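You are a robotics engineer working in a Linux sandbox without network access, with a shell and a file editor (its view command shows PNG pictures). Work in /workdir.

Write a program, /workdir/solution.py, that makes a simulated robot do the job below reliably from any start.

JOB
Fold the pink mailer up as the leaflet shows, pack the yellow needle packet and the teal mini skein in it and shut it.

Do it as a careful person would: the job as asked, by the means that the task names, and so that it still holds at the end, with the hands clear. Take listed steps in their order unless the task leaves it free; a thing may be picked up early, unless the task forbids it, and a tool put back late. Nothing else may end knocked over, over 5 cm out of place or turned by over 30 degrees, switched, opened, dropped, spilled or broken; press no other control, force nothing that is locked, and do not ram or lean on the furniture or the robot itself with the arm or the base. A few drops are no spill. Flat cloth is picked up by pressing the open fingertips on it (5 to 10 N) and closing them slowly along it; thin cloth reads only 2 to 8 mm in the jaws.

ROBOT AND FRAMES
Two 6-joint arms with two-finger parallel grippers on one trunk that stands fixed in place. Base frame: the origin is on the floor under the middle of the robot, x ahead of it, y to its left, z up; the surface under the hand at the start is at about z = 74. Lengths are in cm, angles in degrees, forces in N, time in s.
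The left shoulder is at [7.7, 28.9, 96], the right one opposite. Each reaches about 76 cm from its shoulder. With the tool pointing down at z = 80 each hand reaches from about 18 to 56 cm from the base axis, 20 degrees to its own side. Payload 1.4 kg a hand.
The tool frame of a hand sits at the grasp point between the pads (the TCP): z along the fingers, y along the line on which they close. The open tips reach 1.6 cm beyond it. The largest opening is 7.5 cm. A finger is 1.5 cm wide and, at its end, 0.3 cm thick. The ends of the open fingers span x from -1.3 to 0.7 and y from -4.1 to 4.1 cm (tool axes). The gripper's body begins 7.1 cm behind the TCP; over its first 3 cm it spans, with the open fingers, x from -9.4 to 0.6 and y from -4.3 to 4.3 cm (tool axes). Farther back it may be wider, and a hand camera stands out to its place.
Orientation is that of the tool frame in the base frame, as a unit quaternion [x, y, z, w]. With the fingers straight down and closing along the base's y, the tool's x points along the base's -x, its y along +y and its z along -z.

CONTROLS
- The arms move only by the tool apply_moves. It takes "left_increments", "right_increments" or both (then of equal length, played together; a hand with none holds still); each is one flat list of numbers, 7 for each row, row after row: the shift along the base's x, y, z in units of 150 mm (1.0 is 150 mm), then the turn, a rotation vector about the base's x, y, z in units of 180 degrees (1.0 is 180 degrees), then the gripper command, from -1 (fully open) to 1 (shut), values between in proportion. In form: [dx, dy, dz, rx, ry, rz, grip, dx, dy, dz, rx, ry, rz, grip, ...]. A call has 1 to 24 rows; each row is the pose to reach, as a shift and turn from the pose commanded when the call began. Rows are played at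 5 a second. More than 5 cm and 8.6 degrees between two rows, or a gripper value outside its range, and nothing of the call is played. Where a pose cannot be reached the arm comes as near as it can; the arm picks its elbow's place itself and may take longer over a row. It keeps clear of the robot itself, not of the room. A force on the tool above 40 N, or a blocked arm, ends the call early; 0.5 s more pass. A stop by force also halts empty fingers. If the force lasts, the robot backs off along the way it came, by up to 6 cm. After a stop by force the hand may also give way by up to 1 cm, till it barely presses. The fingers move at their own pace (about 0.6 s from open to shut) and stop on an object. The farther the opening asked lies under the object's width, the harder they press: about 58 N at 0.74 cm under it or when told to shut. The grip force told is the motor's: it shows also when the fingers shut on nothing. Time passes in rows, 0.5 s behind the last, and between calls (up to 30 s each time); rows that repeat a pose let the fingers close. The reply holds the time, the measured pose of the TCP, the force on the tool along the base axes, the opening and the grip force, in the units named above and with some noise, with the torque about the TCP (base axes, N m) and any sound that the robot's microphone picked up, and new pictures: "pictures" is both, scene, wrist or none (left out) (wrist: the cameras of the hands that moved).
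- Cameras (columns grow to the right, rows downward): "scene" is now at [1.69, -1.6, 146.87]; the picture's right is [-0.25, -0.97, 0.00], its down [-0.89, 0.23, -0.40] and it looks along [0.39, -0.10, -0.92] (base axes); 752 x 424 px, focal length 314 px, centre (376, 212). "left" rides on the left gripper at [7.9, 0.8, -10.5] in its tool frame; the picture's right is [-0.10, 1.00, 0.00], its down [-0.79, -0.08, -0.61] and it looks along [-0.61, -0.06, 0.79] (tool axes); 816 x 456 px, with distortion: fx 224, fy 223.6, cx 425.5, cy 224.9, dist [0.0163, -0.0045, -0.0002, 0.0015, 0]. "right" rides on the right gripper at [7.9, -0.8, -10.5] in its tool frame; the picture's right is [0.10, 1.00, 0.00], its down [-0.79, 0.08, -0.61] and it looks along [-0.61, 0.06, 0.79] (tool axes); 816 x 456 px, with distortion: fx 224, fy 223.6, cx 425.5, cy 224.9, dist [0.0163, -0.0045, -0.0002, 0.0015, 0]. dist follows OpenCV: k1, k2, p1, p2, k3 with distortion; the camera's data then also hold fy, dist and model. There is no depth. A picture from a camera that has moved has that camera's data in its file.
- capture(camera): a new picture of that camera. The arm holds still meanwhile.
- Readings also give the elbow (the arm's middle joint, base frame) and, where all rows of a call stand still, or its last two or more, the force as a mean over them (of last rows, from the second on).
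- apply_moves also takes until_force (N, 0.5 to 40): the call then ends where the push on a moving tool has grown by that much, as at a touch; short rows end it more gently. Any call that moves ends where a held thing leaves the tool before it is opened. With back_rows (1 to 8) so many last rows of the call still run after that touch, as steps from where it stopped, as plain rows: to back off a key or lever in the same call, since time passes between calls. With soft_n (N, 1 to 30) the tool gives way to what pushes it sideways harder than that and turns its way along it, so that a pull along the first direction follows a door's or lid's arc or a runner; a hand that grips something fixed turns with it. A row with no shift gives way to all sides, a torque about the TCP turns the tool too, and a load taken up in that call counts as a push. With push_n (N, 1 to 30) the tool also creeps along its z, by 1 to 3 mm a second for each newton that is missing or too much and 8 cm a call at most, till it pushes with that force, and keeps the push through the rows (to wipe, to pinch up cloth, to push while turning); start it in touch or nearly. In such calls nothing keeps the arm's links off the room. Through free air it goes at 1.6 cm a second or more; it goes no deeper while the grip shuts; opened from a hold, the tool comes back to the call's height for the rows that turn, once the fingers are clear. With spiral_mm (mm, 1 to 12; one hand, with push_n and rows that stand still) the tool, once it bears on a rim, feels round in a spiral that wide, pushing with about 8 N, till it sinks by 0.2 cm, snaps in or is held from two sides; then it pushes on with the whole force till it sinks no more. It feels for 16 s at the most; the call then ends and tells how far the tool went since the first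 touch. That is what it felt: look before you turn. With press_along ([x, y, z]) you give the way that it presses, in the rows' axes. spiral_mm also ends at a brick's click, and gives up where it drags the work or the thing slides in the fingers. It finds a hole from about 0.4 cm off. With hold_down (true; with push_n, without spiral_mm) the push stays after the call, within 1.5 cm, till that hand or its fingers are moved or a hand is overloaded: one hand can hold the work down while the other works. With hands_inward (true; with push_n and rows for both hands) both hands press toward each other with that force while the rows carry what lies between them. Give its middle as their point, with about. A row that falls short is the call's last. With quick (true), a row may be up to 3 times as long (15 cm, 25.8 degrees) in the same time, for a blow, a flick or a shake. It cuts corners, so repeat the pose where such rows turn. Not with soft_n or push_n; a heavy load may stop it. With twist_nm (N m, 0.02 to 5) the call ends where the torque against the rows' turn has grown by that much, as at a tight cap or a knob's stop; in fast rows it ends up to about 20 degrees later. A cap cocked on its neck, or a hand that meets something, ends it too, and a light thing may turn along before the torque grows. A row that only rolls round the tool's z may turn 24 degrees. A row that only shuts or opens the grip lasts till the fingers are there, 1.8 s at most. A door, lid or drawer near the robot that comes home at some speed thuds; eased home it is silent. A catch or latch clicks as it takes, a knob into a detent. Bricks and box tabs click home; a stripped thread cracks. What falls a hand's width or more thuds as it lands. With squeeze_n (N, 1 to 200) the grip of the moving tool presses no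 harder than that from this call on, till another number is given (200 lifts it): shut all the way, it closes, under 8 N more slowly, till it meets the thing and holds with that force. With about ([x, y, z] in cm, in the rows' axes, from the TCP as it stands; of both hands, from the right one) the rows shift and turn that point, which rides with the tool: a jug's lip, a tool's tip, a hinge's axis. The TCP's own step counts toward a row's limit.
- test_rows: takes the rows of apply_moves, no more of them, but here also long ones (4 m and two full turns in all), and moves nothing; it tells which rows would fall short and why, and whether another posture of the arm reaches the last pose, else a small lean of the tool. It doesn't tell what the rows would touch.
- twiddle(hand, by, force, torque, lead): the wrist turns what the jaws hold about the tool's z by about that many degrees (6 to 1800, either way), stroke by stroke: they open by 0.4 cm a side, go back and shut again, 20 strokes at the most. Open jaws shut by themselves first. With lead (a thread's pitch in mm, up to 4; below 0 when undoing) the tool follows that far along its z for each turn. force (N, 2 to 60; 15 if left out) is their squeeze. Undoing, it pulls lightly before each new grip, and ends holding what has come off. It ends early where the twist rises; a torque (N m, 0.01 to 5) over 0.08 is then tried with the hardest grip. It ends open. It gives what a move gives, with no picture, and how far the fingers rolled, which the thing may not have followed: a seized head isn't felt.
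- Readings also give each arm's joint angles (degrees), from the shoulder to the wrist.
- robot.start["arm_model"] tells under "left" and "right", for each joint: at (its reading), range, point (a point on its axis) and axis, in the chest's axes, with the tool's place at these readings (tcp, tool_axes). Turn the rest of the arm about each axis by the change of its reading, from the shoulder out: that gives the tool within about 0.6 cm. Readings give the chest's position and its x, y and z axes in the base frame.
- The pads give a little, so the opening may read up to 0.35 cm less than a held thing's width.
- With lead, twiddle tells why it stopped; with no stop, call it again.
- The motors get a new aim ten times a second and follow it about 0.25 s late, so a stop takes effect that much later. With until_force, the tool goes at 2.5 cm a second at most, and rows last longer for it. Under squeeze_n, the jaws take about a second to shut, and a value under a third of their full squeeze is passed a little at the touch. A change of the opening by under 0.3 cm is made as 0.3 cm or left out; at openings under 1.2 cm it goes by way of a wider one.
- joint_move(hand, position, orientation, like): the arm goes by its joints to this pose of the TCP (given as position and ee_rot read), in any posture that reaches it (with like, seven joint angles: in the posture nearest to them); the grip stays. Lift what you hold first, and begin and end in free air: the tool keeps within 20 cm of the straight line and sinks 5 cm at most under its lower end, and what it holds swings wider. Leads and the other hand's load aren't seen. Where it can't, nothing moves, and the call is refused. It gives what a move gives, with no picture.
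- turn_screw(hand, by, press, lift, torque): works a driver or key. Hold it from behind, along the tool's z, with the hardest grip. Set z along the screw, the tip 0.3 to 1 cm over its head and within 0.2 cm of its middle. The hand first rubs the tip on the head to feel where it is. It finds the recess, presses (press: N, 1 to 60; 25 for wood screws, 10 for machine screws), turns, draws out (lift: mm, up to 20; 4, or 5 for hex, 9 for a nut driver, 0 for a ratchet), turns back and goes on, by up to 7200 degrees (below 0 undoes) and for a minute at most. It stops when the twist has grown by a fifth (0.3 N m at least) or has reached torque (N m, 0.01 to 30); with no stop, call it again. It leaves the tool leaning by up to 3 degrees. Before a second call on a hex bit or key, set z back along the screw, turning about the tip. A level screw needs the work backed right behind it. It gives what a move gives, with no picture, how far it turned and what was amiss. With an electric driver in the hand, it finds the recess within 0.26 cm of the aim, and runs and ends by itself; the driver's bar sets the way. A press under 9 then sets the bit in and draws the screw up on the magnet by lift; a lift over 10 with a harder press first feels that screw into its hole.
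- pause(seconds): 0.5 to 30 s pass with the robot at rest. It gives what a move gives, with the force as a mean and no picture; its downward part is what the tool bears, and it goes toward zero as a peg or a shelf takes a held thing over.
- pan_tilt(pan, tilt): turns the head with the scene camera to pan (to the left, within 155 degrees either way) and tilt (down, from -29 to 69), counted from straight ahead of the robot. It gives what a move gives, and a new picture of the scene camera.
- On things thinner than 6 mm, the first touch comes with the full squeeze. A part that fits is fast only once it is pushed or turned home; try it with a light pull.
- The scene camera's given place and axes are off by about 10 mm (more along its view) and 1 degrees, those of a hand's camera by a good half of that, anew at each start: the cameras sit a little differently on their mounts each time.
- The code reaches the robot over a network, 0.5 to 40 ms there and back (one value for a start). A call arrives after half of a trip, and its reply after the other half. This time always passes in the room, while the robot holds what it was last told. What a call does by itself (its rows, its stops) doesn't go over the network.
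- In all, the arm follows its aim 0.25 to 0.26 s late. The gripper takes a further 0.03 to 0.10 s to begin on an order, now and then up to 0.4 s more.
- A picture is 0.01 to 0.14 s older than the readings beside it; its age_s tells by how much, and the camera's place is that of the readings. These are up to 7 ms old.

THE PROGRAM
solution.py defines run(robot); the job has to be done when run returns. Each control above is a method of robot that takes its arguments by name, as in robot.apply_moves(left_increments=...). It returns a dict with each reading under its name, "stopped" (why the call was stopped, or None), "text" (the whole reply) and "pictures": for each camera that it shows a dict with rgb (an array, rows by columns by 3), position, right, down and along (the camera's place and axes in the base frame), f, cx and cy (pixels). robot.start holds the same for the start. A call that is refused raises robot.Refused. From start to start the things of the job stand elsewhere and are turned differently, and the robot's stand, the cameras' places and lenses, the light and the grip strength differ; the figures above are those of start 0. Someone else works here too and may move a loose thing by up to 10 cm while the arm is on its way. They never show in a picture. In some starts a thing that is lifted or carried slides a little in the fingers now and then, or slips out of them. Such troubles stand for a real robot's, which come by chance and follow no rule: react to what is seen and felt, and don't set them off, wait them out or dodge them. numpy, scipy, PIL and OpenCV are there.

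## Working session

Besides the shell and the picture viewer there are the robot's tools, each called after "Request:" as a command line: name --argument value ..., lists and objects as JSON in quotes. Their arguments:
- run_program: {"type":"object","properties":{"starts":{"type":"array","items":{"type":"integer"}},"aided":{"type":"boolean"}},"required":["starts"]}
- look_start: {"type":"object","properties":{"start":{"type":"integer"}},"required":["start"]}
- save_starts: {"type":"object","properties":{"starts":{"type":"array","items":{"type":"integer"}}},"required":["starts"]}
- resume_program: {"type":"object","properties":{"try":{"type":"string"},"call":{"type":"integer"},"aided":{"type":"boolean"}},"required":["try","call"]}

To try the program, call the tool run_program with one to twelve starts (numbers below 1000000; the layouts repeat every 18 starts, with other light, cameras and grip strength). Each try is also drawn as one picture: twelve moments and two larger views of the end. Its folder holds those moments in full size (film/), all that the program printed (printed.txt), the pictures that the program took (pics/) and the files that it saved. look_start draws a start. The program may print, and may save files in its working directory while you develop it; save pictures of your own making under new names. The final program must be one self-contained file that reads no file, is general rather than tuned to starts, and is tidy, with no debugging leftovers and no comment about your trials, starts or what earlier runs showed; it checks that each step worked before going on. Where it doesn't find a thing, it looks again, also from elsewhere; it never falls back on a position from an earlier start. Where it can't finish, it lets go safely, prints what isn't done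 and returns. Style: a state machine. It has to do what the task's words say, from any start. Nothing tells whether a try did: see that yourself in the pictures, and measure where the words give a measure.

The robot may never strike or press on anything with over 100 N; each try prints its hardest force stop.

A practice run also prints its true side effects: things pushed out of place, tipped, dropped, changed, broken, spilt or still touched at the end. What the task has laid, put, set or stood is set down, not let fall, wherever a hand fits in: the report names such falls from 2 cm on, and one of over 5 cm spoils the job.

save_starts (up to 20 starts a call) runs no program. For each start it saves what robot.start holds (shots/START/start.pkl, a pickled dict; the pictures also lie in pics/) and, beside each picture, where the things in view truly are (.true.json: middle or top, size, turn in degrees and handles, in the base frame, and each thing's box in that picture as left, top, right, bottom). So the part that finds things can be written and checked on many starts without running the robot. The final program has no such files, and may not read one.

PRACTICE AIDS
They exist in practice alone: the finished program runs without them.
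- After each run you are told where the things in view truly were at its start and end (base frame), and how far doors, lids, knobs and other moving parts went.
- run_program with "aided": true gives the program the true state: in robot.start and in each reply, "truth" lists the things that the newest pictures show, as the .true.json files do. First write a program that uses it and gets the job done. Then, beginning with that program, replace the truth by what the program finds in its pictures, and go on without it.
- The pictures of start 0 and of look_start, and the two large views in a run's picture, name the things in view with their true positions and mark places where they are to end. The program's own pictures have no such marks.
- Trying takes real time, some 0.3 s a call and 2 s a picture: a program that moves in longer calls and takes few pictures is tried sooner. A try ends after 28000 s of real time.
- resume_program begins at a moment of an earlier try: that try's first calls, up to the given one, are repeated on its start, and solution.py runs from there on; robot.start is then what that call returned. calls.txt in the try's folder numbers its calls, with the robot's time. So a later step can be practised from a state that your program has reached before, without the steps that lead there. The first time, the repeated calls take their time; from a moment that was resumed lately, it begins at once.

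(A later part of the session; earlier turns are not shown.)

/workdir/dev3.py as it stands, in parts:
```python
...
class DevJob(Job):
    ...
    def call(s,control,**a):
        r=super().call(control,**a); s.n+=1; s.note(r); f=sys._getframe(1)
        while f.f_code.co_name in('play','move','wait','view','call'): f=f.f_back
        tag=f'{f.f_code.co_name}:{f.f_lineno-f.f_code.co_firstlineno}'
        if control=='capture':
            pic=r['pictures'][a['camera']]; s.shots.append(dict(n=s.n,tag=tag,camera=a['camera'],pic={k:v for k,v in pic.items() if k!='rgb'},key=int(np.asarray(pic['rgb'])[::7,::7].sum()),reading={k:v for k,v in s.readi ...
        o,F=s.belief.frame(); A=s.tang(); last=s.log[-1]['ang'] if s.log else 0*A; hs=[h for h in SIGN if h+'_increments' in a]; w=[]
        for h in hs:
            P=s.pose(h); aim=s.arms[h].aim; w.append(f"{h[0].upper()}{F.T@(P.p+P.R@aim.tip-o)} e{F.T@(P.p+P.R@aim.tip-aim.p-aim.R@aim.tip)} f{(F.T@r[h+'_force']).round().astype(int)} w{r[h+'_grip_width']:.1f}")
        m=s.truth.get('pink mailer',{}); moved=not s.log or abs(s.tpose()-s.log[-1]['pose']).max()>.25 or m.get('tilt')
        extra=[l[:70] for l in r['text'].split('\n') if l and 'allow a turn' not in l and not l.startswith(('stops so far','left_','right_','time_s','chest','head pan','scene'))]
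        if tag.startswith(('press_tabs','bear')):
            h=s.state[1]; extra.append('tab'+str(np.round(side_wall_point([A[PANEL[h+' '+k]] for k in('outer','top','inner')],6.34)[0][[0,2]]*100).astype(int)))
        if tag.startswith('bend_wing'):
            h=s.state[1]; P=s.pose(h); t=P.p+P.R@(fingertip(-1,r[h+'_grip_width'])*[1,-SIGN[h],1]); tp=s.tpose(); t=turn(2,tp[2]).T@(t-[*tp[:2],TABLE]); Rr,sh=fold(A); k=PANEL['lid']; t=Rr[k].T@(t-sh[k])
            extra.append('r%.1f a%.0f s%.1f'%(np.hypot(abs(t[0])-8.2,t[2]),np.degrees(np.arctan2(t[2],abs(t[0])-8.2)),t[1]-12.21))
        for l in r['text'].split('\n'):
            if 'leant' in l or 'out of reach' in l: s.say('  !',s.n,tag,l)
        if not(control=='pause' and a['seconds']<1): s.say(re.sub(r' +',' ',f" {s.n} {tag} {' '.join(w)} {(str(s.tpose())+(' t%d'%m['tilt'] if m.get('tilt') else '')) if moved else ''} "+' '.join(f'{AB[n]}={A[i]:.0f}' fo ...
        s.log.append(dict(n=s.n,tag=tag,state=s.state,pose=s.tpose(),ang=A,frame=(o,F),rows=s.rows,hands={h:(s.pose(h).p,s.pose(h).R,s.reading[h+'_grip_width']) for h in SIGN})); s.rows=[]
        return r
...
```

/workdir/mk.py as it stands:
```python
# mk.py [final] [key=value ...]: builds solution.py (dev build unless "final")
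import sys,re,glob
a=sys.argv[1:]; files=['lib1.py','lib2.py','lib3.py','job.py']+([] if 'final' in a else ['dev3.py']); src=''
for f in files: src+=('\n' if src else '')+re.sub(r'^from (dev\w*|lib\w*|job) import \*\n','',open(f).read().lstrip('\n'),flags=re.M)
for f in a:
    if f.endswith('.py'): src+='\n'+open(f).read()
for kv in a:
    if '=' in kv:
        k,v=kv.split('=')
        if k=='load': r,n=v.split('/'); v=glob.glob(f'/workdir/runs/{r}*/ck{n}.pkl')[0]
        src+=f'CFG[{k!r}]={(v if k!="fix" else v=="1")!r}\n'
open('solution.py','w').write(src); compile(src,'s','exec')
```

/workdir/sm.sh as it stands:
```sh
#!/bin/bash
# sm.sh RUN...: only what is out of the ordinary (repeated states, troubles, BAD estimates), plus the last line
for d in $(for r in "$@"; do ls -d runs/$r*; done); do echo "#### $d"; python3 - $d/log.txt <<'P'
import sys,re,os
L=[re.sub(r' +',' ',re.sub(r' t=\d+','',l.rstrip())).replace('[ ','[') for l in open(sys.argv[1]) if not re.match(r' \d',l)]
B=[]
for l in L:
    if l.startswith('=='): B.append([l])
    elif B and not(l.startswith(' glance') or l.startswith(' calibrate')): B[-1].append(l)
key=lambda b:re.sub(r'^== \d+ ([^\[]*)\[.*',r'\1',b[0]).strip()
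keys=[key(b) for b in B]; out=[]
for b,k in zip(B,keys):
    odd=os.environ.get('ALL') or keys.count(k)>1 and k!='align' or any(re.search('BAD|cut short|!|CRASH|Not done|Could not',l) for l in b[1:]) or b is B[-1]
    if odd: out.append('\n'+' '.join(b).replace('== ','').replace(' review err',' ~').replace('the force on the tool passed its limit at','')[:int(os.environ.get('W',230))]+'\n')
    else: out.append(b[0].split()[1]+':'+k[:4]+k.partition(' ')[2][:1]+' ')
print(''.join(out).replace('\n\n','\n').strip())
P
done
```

```bash
cd /workdir; W=260 ./sm.sh 077
```

```text
#### runs/077_start11
0:expl 5:cali 49:parks 65:parkp 81:alig 94:alig 107:alig 
120 lift_back [32.6 0.6 -91. ]  CRASH (rows, squeeze, carrying)  ~~~~~~~~~^^^^^^^^^^^^^^^^^^^^^^^^^  File "solution.py", line 1622, in Traceback (most recent call last):  File "solution.py", line 1687, in run  try: g.run()  ~~~~~^^  File "solution.py", line 90
end 125 [32.6 0.6 -91. ] base=0 front=0 back=-0 lid=0 flap=0 RFE=0 RBE=0 RO=0 RT=0 RI=0 RW=0 LFE=0 LBE=0 LO=-0 LT=0 LI=0 LW=0 cpu=6
#### runs/077_start4
0:expl 5:cali 49:parks 65:parkp 81:alig 
94 lift_back [30.3 0.2 -87. ]  CRASH (rows, squeeze, carrying)  ~~~~~~~~~^^^^^^^^^^^^^^^^^^^^^^^^^  File "solution.py", line 1622, in Traceback (most recent call last):  File "solution.py", line 1687, in run  try: g.run()  ~~~~~^^  File "solution.py", line 905
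end 99 [30.3 0.2 -87. ] base=0 front=0 back=-0 lid=0 flap=0 RFE=0 RBE=0 RO=0 RT=-0 RI=0 RW=0 LFE=0 LBE=0 LO=0 LT=-0 LI=-0 LW=0 cpu=6
#### runs/077_start5
0:expl 5:cali 49:parks 65:parkp 81:alig 
94 lift_back [34.3 0.6 -87. ]  CRASH (rows, squeeze, carrying)  ~~~~~~~~~^^^^^^^^^^^^^^^^^^^^^^^^^  File "solution.py", line 1622, in Traceback (most recent call last):  File "solution.py", line 1687, in run  try: g.run()  ~~~~~^^  File "solution.py", line 905
end 99 [34.3 0.6 -87. ] base=0 front=0 back=-0 lid=0 flap=0 RFE=-0 RBE=0 RO=0 RT=0 RI=-0 RW=0 LFE=0 LBE=0 LO=0 LT=0 LI=0 LW=0 cpu=6
#### runs/077_start6
0:expl 5:cali 49:parks 65:alig 78:alig 
91 lift_back [33.3 -0.7 -88. ]  CRASH (rows, squeeze, carrying)  ~~~~~~~~~^^^^^^^^^^^^^^^^^^^^^^^^^  File "solution.py", line 1622, in Traceback (most recent call last):  File "solution.py", line 1687, in run  try: g.run()  ~~~~~^^  File "solution.py", line 90
end 96 [33.3 -0.7 -88. ] base=0 front=0 back=-0 lid=0 flap=0 RFE=0 RBE=0 RO=0 RT=0 RI=-0 RW=0 LFE=0 LBE=0 LO=-0 LT=0 LI=-0 LW=0 cpu=5
#### runs/077_start8
0:expl 5:cali 49:parks 65:parkp 81:alig 
94 lift_back [32.7 0.5 -93. ]  CRASH (rows, squeeze, carrying)  ~~~~~~~~~^^^^^^^^^^^^^^^^^^^^^^^^^  File "solution.py", line 1622, in Traceback (most recent call last):  File "solution.py", line 1687, in run  try: g.run()  ~~~~~^^  File "solution.py", line 905
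end 99 [32.7 0.5 -93. ] base=0 front=0 back=-0 lid=0 flap=0 RFE=0 RBE=0 RO=0 RT=0 RI=-0 RW=0 LFE=0 LBE=0 LO=-0 LT=0 LI=-0 LW=0 cpu=6
#### runs/077_start9
0:expl 5:cali 49:parkp 65:alig 78:alig 
91 lift_back [32.6 0.5 -91. ]  CRASH (rows, squeeze, carrying)  ~~~~~~~~~^^^^^^^^^^^^^^^^^^^^^^^^^  File "solution.py", line 1622, in Traceback (most recent call last):  File "solution.py", line 1687, in run  try: g.run()  ~~~~~^^  File "solution.py", line 905
end 96 [32.7 0.5 -91. ] base=0 front=0 back=-0 lid=0 flap=0 RFE=-0 RBE=0 RO=0 RT=0 RI=-0 RW=0 LFE=0 LBE=0 LO=-0 LT=0 LI=0 LW=0 cpu=5
```

```bash
cd /workdir && tail -8 runs/077_start5/log.txt | cut -c1-200; grep -h ' pinch_up\|bear_down' runs/077_start5/log.txt | cut -c1-150
```

```text
  File "solution.py", line 803, in play
    reply = self.call('apply_moves', **arguments)
  File "solution.py", line 1635, in call
    h=s.state[1]; extra.append('tab'+str(np.round(side_wall_point([A[PANEL[h+' '+k]] for k in('outer','top','inner')],6.34)[0][[0,2]]*100).astype(int)))
      ~~~~~~~^^^
IndexError: tuple index out of range

== end 99 [ 34.3   0.6 -87. ] base=0 front=0 back=-0 lid=0 flap=0 RFE=-0 RBE=0 RO=0 RT=0 RI=-0 RW=0 LFE=0 LBE=0 LO=0 LT=0 LI=0 LW=0 t=124 cpu=6
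 95 pinch_up:11 R[7.5 18.6 2.4] e[0.2 -0.4 -0.3] f[-1 0 1] w7.5 
 98 pinch_up:13 R[7.3 18.9 0.7] e[-0. -0.1 -0. ] f[0 -2 0] w7.5 
  File "solution.py", line 1306, in pinch_up
    anchor[2] += self.bear_down(side, at(start, 7.5), press)
  File "solution.py", line 1243, in bear_down
```

```bash
cd /workdir && sed -i "s/if tag.startswith(('press_tabs','bear')):/if tag.startswith(('press_tabs','bear:')):/" dev3.py && python3 mk.py fix=0 tries=3; rm -rf runs/077* runs/05* runs/06[0-3]*; df -h . | tail -1
```

```text
/dev/vda        252G  2.7G   79G   4% /
```

Request:
run_program --starts '[4,5,8,9]' --aided true

```text
start 4: the program ran to its end; ended at 913 s after 453 calls; force stops 0; side effects: none; picture: runs/078_start4/film.png
truly, at the start (base frame, cm): pink mailer middle [29.6, 8.3, 74.1], turned -76.0 degrees; yellow needle packet middle [27.3, -31.0, 74.8], turned -89.0 degrees; pink mailer inside top [30.0, 8.4, 74.3], turned -76.0 degrees; teal mini skein middle [34.8, 32.9, 75.7], turned 11.0 degrees; pink mailer left back ear middle [35.5, 21.7, 74.1], turned to 0.0 degrees (shut 90.0, open 0.0); pink mailer left outer wall middle [26.7, 20.5, 74.1], turned to -0.0 degrees (shut 90.0, open 0.0); pink mailer left wall top middle [25.8, 23.9, 74.1], turned to 0.0 degrees (shut 90.0, open 0.0); pink mailer right front ear middle [23.7, -5.0, 74.1], turned to -0.0 degrees (shut 90.0, open 0.0); pink mailer left inner wall middle [25.0, 27.2, 74.1], turned to 0.0 degrees (shut 90.0, open 0.0); pink mailer right outer wall middle [32.6, -3.8, 74.1], turned to -0.0 degrees (shut 90.0, open 0.0); pink mailer right wall top middle [33.4, -7.2, 74.1], turned to 0.0 degrees (shut 90.0, open 0.0); pink mailer left lid wing middle [44.6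, 22.8, 74.1], turned to 0.0 degrees (shut 90.0, open 0.0); pink mailer right inner wall middle [34.2, -10.5, 74.1], turned to 0.0 degrees (shut 90.0, open 0.0); pink mailer back wall middle [38.4, 10.5, 74.1], turned to -0.0 degrees (shut 90.0, open 0.0); pink mailer left front ear middle [18.2, 17.5, 74.1], turned to -0.0 degrees (shut 90.0, open 0.0); pink mailer front wall middle [20.8, 6.2, 74.1], turned to 0.0 degrees (shut 90.0, open 0.0)
truly, at the end (base frame, cm): pink mailer right wall top middle [36.2, -9.0, 80.5], turned to 90.2 degrees (shut 90.0, open 0.0); pink mailer left wall top middle [36.5, 9.1, 80.4], turned to 90.9 degrees (shut 90.0, open 0.0); pink mailer right outer wall middle [36.1, -9.3, 77.3], turned to 89.6 degrees (shut 90.0, open 0.0); pink mailer left outer wall middle [36.5, 9.4, 77.3], turned to 89.6 degrees (shut 90.0, open 0.0); pink mailer right lid wing middle [36.3, -8.2, 77.9], turned to 89.1 degrees (shut 90.0, open 0.0); pink mailer right inner wall middle [36.2, -8.6, 77.3], turned to 89.1 degrees (shut 90.0, open 0.0); pink mailer left lid wing middle [36.5, 8.2, 77.9], turned to 91.4 degrees (shut 90.0, open 0.0); pink mailer left inner wall middle [36.4, 8.7, 77.3], turned to 88.4 degrees (shut 90.0, open 0.0); pink mailer lid middle [36.4, 0.1, 80.2], turned to 91.5 degrees (shut 90.0, open 0.0); pink mailer front wall middle [30.4, 0.2, 77.3], turned to 89.4 degrees (shut 90.0, open 0.0); pink mailer tuck flap middle [30.7, 0.2, 77.2], turned to 88.1 degrees (shut 90.0, open 0.0); pink mailer back wall middle [42.2, 0.0, 77.3], turned to 90.8 degrees (shut 90.0, open 0.0); mailer leaflet middle [71.7, 3.7, 87.3], turned -100.0 degrees
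truly, parts that move: pink mailer left back ear turns from 90 (shut) to 0 (open) degrees: 0 at the start, -1 to 142.5 on the way, 89.5 at the end; pink mailer left outer wall turns from 90 (shut) to 0 (open) degrees: -0 at the start, -0.4 to 90.1 on the way, 89.6 at the end; pink mailer left wall top turns from 90 (shut) to 0 (open) degrees: 0 at the start, -1.3 to 98.4 on the way, 90.9 at the end; pink mailer right front ear turns from 90 (shut) to 0 (open) degrees: -0 at the start, -11.6 to 146 on the way, 89.5 at the end; pink mailer left inner wall turns from 90 (shut) to 0 (open) degrees: 0 at the start, -0.1 to 111 on the way, 88.4 at the end; pink mailer right outer wall turns from 90 (shut) to 0 (open) degrees: -0 at the start, -0.2 to 90.1 on the way, 89.6 at the end; pink mailer right wall top turns from 90 (shut) to 0 (open) degrees: 0 at the start, -0.2 to 91.5 on the way, 90.2 at the end; pink mailer left lid wing turns from 90 (shut) to 0 (open) degrees: 0 at the start, 0 to 152.5 on the way, 91.4 at the end
Done: the mailer is folded, packed and shut.

start 5: the program ran to its end; ended at 921 s after 454 calls; force stops 0; side effects: none; picture: runs/078_start5/film.png
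truly, at the start (base frame, cm): pink mailer middle [42.8, 6.5, 74.1], turned -79.0 degrees; yellow needle packet middle [42.2, -33.4, 74.8], turned -81.0 degrees; pink mailer inside top [43.2, 6.5, 74.3], turned -79.0 degrees; teal mini skein middle [39.0, 33.6, 75.7], turned -26.0 degrees; pink mailer left front ear middle [31.9, 16.2, 74.1], turned to -0.0 degrees (shut 90.0, open 0.0); pink mailer left wall top middle [39.8, 22.2, 74.1], turned to 0.0 degrees (shut 90.0, open 0.0); pink mailer left outer wall middle [40.5, 18.8, 74.1], turned to -0.0 degrees (shut 90.0, open 0.0); pink mailer left inner wall middle [39.2, 25.5, 74.1], turned to 0.0 degrees (shut 90.0, open 0.0); pink mailer left back ear middle [49.4, 19.6, 74.1], turned to 0.0 degrees (shut 90.0, open 0.0); pink mailer front wall middle [34.0, 4.8, 74.1], turned to 0.0 degrees (shut 90.0, open 0.0); pink mailer back wall middle [51.7, 8.2, 74.1], turned to -0.0 degrees (shut 90.0, open 0.0); pink mailer left lid wing middle [58.6, 20.2, 74.1], turned to 0.0 degrees (shut 90.0, open 0.0); pink mailer right front ear middle [36.2, -6.6, 74.1], turned to -0.0 degrees (shut 90.0, open 0.0); pink mailer right outer wall middle [45.2, -5.8, 74.1], turned to -0.0 degrees (shut 90.0, open 0.0); pink mailer lid middle [60.5, 9.8, 74.1], turned to -0.0 degrees (shut 90.0, open 0.0); pink mailer right back ear middle [53.8, -3.3, 74.1], turned to 0.0 degrees (shut 90.0, open 0.0)
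truly, at the end (base frame, cm): pink mailer right wall top middle [36.9, -9.0, 80.5], turned to 90.4 degrees (shut 90.0, open 0.0); pink mailer left wall top middle [37.2, 9.1, 80.4], turned to 90.5 degrees (shut 90.0, open 0.0); pink mailer right outer wall middle [36.9, -9.3, 77.3], turned to 89.6 degrees (shut 90.0, open 0.0); pink mailer right lid wing middle [37.0, -8.2, 77.9], turned to 89.1 degrees (shut 90.0, open 0.0); pink mailer right inner wall middle [36.9, -8.6, 77.3], turned to 89.0 degrees (shut 90.0, open 0.0); pink mailer left outer wall middle [37.2, 9.4, 77.3], turned to 89.6 degrees (shut 90.0, open 0.0); pink mailer left lid wing middle [37.3, 8.2, 77.9], turned to 90.9 degrees (shut 90.0, open 0.0); pink mailer left inner wall middle [37.2, 8.7, 77.3], turned to 88.8 degrees (shut 90.0, open 0.0); pink mailer lid middle [37.1, 0.0, 80.2], turned to 91.4 degrees (shut 90.0, open 0.0); pink mailer front wall middle [31.1, 0.1, 77.3], turned to 89.3 degrees (shut 90.0, open 0.0); pink mailer tuck flap middle [31.4, 0.1, 77.2], turned to 88.2 degrees (shut 90.0, open 0.0); pink mailer back wall middle [42.9, 0.0, 77.3], turned to 90.9 degrees (shut 90.0, open 0.0)
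truly, parts that move: pink mailer left front ear turns from 90 (shut) to 0 (open) degrees: -0 at the start, -19 to 143.6 on the way, 89.5 at the end; pink mailer left wall top turns from 90 (shut) to 0 (open) degrees: 0 at the start, -0.8 to 98.4 on the way, 90.5 at the end; pink mailer left outer wall turns from 90 (shut) to 0 (open) degrees: -0 at the start, -0.2 to 90 on the way, 89.6 at the end; pink mailer left inner wall turns from 90 (shut) to 0 (open) degrees: 0 at the start, 0 to 109.4 on the way, 88.8 at the end; pink mailer left back ear turns from 90 (shut) to 0 (open) degrees: 0 at the start, -1.1 to 141 on the way, 89.5 at the end; pink mailer front wall turns from 90 (shut) to 0 (open) degrees: 0 at the start, 0 to 143.2 on the way, 89.3 at the end; pink mailer back wall turns from 90 (shut) to 0 (open) degrees: -0 at the start, -0.1 to 140.5 on the way, 90.9 at the end; pink mailer left lid wing turns from 90 (shut) to 0 (open) degrees: 0 at the start, 0 to 152.4 on the way, 90.9 at the end
Done: the mailer is folded, packed and shut.

start 8: the program ran to its end; ended at 1002 s after 497 calls; force stops 0; side effects: none; picture: runs/078_start8/film.png
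truly, at the start (base frame, cm): pink mailer middle [37.1, -2.2, 74.1], turned -121.0 degrees; yellow needle packet middle [47.2, -37.4, 74.8], turned 99.0 degrees; pink mailer inside top [37.4, -2.5, 74.3], turned -121.0 degrees; teal mini skein middle [35.7, 25.6, 75.7], turned -24.0 degrees; pink mailer right back ear middle [38.6, -16.8, 74.1], turned to 0.0 degrees (shut 90.0, open 0.0); pink mailer right outer wall middle [30.6, -12.9, 74.1], turned to -0.0 degrees (shut 90.0, open 0.0); pink mailer right wall top middle [28.7, -15.9, 74.1], turned to 0.0 degrees (shut 90.0, open 0.0); pink mailer right inner wall middle [27.0, -18.8, 74.1], turned to 0.0 degrees (shut 90.0, open 0.0); pink mailer back wall middle [44.8, -7.0, 74.1], turned to -0.0 degrees (shut 90.0, open 0.0); pink mailer right lid wing middle [47.0, -20.6, 74.1], turned to 0.0 degrees (shut 90.0, open 0.0); pink mailer right front ear middle [23.4, -7.5, 74.1], turned to -0.0 degrees (shut 90.0, open 0.0); pink mailer front wall middle [29.3, 2.4, 74.1], turned to 0.0 degrees (shut 90.0, open 0.0); pink mailer left front ear middle [35.5, 12.3, 74.1], turned to -0.0 degrees (shut 90.0, open 0.0); pink mailer lid middle [52.4, -11.6, 74.1], turned to -0.0 degrees (shut 90.0, open 0.0); pink mailer left outer wall middle [43.6, 8.4, 74.1], turned to -0.0 degrees (shut 90.0, open 0.0); pink mailer left wall top middle [45.4, 11.4, 74.1], turned to 0.0 degrees (shut 90.0, open 0.0)
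truly, at the end (base frame, cm): pink mailer right wall top middle [35.5, -8.7, 80.5], turned to 88.8 degrees (shut 90.0, open 0.0); pink mailer left wall top middle [35.9, 9.3, 80.4], turned to 90.7 degrees (shut 90.0, open 0.0); pink mailer right outer wall middle [35.5, -9.1, 77.3], turned to 89.6 degrees (shut 90.0, open 0.0); pink mailer right lid wing middle [35.5, -7.9, 77.9], turned to 89.1 degrees (shut 90.0, open 0.0); pink mailer right inner wall middle [35.5, -8.3, 77.4], turned to 90.5 degrees (shut 90.0, open 0.0); pink mailer left outer wall middle [35.9, 9.6, 77.3], turned to 89.6 degrees (shut 90.0, open 0.0); pink mailer left lid wing middle [35.9, 8.4, 77.9], turned to 91.6 degrees (shut 90.0, open 0.0); pink mailer left inner wall middle [35.8, 8.9, 77.3], turned to 88.6 degrees (shut 90.0, open 0.0); pink mailer lid middle [35.7, 0.3, 80.2], turned to 91.1 degrees (shut 90.0, open 0.0); pink mailer front wall middle [29.7, 0.4, 77.3], turned to 89.2 degrees (shut 90.0, open 0.0); pink mailer tuck flap middle [30.0, 0.4, 77.2], turned to 88.5 degrees (shut 90.0, open 0.0); pink mailer back wall middle [41.5, 0.2, 77.3], turned to 91.2 degrees (shut 90.0, open 0.0)
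truly, parts that move: pink mailer right back ear turns from 90 (shut) to 0 (open) degrees: 0 at the start, -9.3 to 140.5 on the way, 89.5 at the end; pink mailer right outer wall turns from 90 (shut) to 0 (open) degrees: -0 at the start, -1.2 to 90.3 on the way, 89.6 at the end; pink mailer right wall top turns from 90 (shut) to 0 (open) degrees: 0 at the start, -3.8 to 89.9 on the way, 88.8 at the end; pink mailer right inner wall turns from 90 (shut) to 0 (open) degrees: 0 at the start, 0 to 118 on the way, 90.5 at the end; pink mailer back wall turns from 90 (shut) to 0 (open) degrees: -0 at the start, -0.1 to 140.4 on the way, 91.2 at the end; pink mailer right lid wing turns from 90 (shut) to 0 (open) degrees: 0 at the start, 0 to 146.6 on the way, 89.1 at the end; pink mailer right front ear turns from 90 (shut) to 0 (open) degrees: -0 at the start, -9 to 144.5 on the way, 89.5 at the end; pink mailer front wall turns from 90 (shut) to 0 (open) degrees: 0 at the start, 0 to 139.2 on the way, 89.2 at the end
Done: the mailer is folded, packed and shut.

start 9: the program ran to its end; ended at 934 s after 455 calls; force stops 0; side effects: none; picture: runs/078_start9/film.png
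truly, at the start (base frame, cm): pink mailer middle [40.9, 14.4, 74.1], turned -106.0 degrees; yellow needle packet middle [25.2, -20.4, 74.8], turned -150.0 degrees; pink mailer inside top [41.3, 14.3, 74.3], turned -106.0 degrees; teal mini skein middle [53.7, 39.8, 75.7], turned -22.0 degrees; pink mailer right front ear middle [29.1, 5.8, 74.1], turned to -0.0 degrees (shut 90.0, open 0.0); pink mailer right inner wall middle [35.4, -4.2, 74.1], turned to 0.0 degrees (shut 90.0, open 0.0); pink mailer right wall top middle [36.4, -0.9, 74.1], turned to 0.0 degrees (shut 90.0, open 0.0); pink mailer right outer wall middle [37.4, 2.4, 74.1], turned to -0.0 degrees (shut 90.0, open 0.0); pink mailer right back ear middle [46.2, 0.8, 74.1], turned to 0.0 degrees (shut 90.0, open 0.0); pink mailer front wall middle [32.2, 17.0, 74.1], turned to 0.0 degrees (shut 90.0, open 0.0); pink mailer back wall middle [49.6, 11.9, 74.1], turned to -0.0 degrees (shut 90.0, open 0.0); pink mailer right lid wing middle [55.2, -0.8, 74.1], turned to 0.0 degrees (shut 90.0, open 0.0); pink mailer left front ear middle [35.6, 28.1, 74.1], turned to -0.0 degrees (shut 90.0, open 0.0); pink mailer lid middle [58.1, 9.4, 74.1], turned to -0.0 degrees (shut 90.0, open 0.0); pink mailer left outer wall middle [44.4, 26.4, 74.1], turned to -0.0 degrees (shut 90.0, open 0.0); pink mailer left inner wall middle [46.4, 33.0, 74.1], turned to 0.0 degrees (shut 90.0, open 0.0)
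truly, at the end (base frame, cm): pink mailer right wall top middle [35.7, -9.0, 80.5], turned to 89.6 degrees (shut 90.0, open 0.0); pink mailer left wall top middle [36.1, 9.0, 80.5], turned to 90.2 degrees (shut 90.0, open 0.0); pink mailer right outer wall middle [35.7, -9.4, 77.3], turned to 89.6 degrees (shut 90.0, open 0.0); pink mailer right lid wing middle [35.8, -8.3, 77.9], turned to 89.1 degrees (shut 90.0, open 0.0); pink mailer right inner wall middle [35.7, -8.7, 77.4], turned to 89.7 degrees (shut 90.0, open 0.0); pink mailer left outer wall middle [36.1, 9.3, 77.3], turned to 89.6 degrees (shut 90.0, open 0.0); pink mailer left lid wing middle [36.1, 8.1, 77.9], turned to 91.4 degrees (shut 90.0, open 0.0); pink mailer left inner wall middle [36.0, 8.6, 77.3], turned to 89.1 degrees (shut 90.0, open 0.0); pink mailer lid middle [35.9, 0.0, 80.2], turned to 91.2 degrees (shut 90.0, open 0.0); pink mailer front wall middle [30.0, 0.1, 77.3], turned to 89.3 degrees (shut 90.0, open 0.0); pink mailer tuck flap middle [30.3, 0.1, 77.2], turned to 88.3 degrees (shut 90.0, open 0.0)
truly, parts that move: pink mailer right front ear turns from 90 (shut) to 0 (open) degrees: -0 at the start, -14.1 to 143.4 on the way, 89.5 at the end; pink mailer right inner wall turns from 90 (shut) to 0 (open) degrees: 0 at the start, 0 to 112.1 on the way, 89.7 at the end; pink mailer right wall top turns from 90 (shut) to 0 (open) degrees: 0 at the start, -1.2 to 90.7 on the way, 89.6 at the end; pink mailer right outer wall turns from 90 (shut) to 0 (open) degrees: -0 at the start, -0.2 to 90 on the way, 89.6 at the end; pink mailer right back ear turns from 90 (shut) to 0 (open) degrees: 0 at the start, -9.9 to 143.2 on the way, 89.5 at the end; pink mailer front wall turns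 from 90 (shut) to 0 (open) degrees: 0 at the start, 0 to 141.7 on the way, 89.3 at the end; pink mailer back wall turns from 90 (shut) to 0 (open) degrees: -0 at the start, -0.1 to 141.2 on the way, 91.1 at the end; pink mailer right lid wing turns from 90 (shut) to 0 (open) degrees: 0 at the start, 0 to 146.5 on the way, 89.1 at the end
Done: the mailer is folded, packed and shut.
```

```bash
cd /workdir; W=260 ./sm.sh $(ls runs | tail -1 | cut -c1-3)
```

```text
#### runs/078_start4
0:expl 5:cali 49:parks 65:parkp 81:alig 94:lift 124:set_ 141:rais 175:foldr 200:foldl 225:squa 237:rollr 282:rolll 328:bend 
352 bend_wing right [36.2 0.1 -89. ] front=90 back=91 lid=-8 flap=63 RW=17  BAD ~[0.4 0.2 0. ] RW=99/89
375 bend_wing left [36.1 0.1 -90. ] front=90 back=89 lid=-11 flap=63 RW=89  BAD glance err[0.3 0.1 0.4] RW=99/89  BAD glance err[0.2 -0. -0.5] RW=98/89  BAD ~[0.4 0.2 -0.4] RW=97/89
398 pack skein [36.1 0.2 -89. ] front=90 back=89 lid=-8 flap=62 RW=89 LW=92  BAD glance err[0.4 0.3 -0.3] RW=97/89  ~[0.4 0.3 -0.5]
416:packp 435:shut 
end 453 [36.3 0.1 -91. ] base=0 front=89 back=91 lid=92 flap=88 RFE=90 RBE=90 RO=90 RT=90 RI=89 RW=89 LFE=90 LBE=90 LO=90 LT=91 LI=88 LW=91 cpu=26
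#### runs/078_start5
0:expl 5:cali 49:parks 65:parkp 81:alig 94:lift 123:set_ 140:rais 174:foldr 199:foldl 222:squa 234:rollr 282:rolll 329:bend 353:bendr 376:bendl 399:packs 417:packp 436:shut 
end 454 [37.1 0. -91. ] base=0 front=89 back=91 lid=91 flap=88 RFE=90 RBE=90 RO=90 RT=90 RI=89 RW=89 LFE=90 LBE=90 LO=90 LT=90 LI=89 LW=91 cpu=27
#### runs/078_start8
0:expl 5:cali 49:parks 65:parkp 81:alig 94:alig 107:lift 138:set_ 155:rais 
190 fold_ears right [44.4 0.3 -89. ] front=83 back=78 flap=-1 RT=1 RW=15 LBE=-1  BAD ~[0.4 -0.1 0.1] RFE=2/86
215 fold_ears right [44.4 0.2 -89. ] front=74 back=73 flap=-1 RFE=86 RBE=83 RW=15 LBE=-1  ~[0.5 -0.1 0.1]
234:foldl 259:squa 271:rollr 324:rolll 375:bend 399:bendr 422:bendl 445:packs 463:packp 482:shut 
end 497 [35.7 0.3 -91. ] base=0 front=89 back=91 lid=91 flap=88 RFE=90 RBE=90 RO=90 RT=89 RI=90 RW=89 LFE=90 LBE=90 LO=90 LT=91 LI=89 LW=92 cpu=29
#### runs/078_start9
0:expl 5:cali 49:parkp 65:alig 78:alig 91:lift 120:set_ 137:rais 169:foldr 194:foldl 219:squa 231:rollr 278:rolll 332:bend 356:bendr 379:bendl 402:packs 421:packp 440:shut 
end 455 [35.9 0. -91. ] base=0 front=89 back=91 lid=91 flap=88 RFE=90 RBE=90 RO=90 RT=90 RI=90 RW=89 LFE=90 LBE=90 LO=90 LT=90 LI=89 LW=91 cpu=26
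```

```bash
cd /workdir; ls; wc -l lib1.py lib2.py lib3.py job.py dev3.py mk.py; ls -d */ | tail -30
```

```text
V.pkl
__pycache__
c.sh
cap.py
crop.py
d.sh
dev.py
dev2.py
dev3.py
dry.py
dry2.py
exp
film.pkl
fit1.pkl
geo.py
hand.py
job.py
lg.sh
lib1.py
lib2.py
lib3.py
mk.py
mont.py
old
opt.py
pics
pp.py
pr.sh
runs
shots
show.py
sm.sh
solution.py
start0
t1.py
t2.py
t3.py
t4.py
t5.py
t6.py
t7.py
t8.py
t9.py
t_item.py
tab.py
top.py
v
x.sh
  196 lib1.py
  445 lib2.py
  196 lib3.py
  764 job.py
   90 dev3.py
   12 mk.py
 1703 total
__pycache__/
exp/
old/
pics/
runs/
shots/
start0/
v/
```

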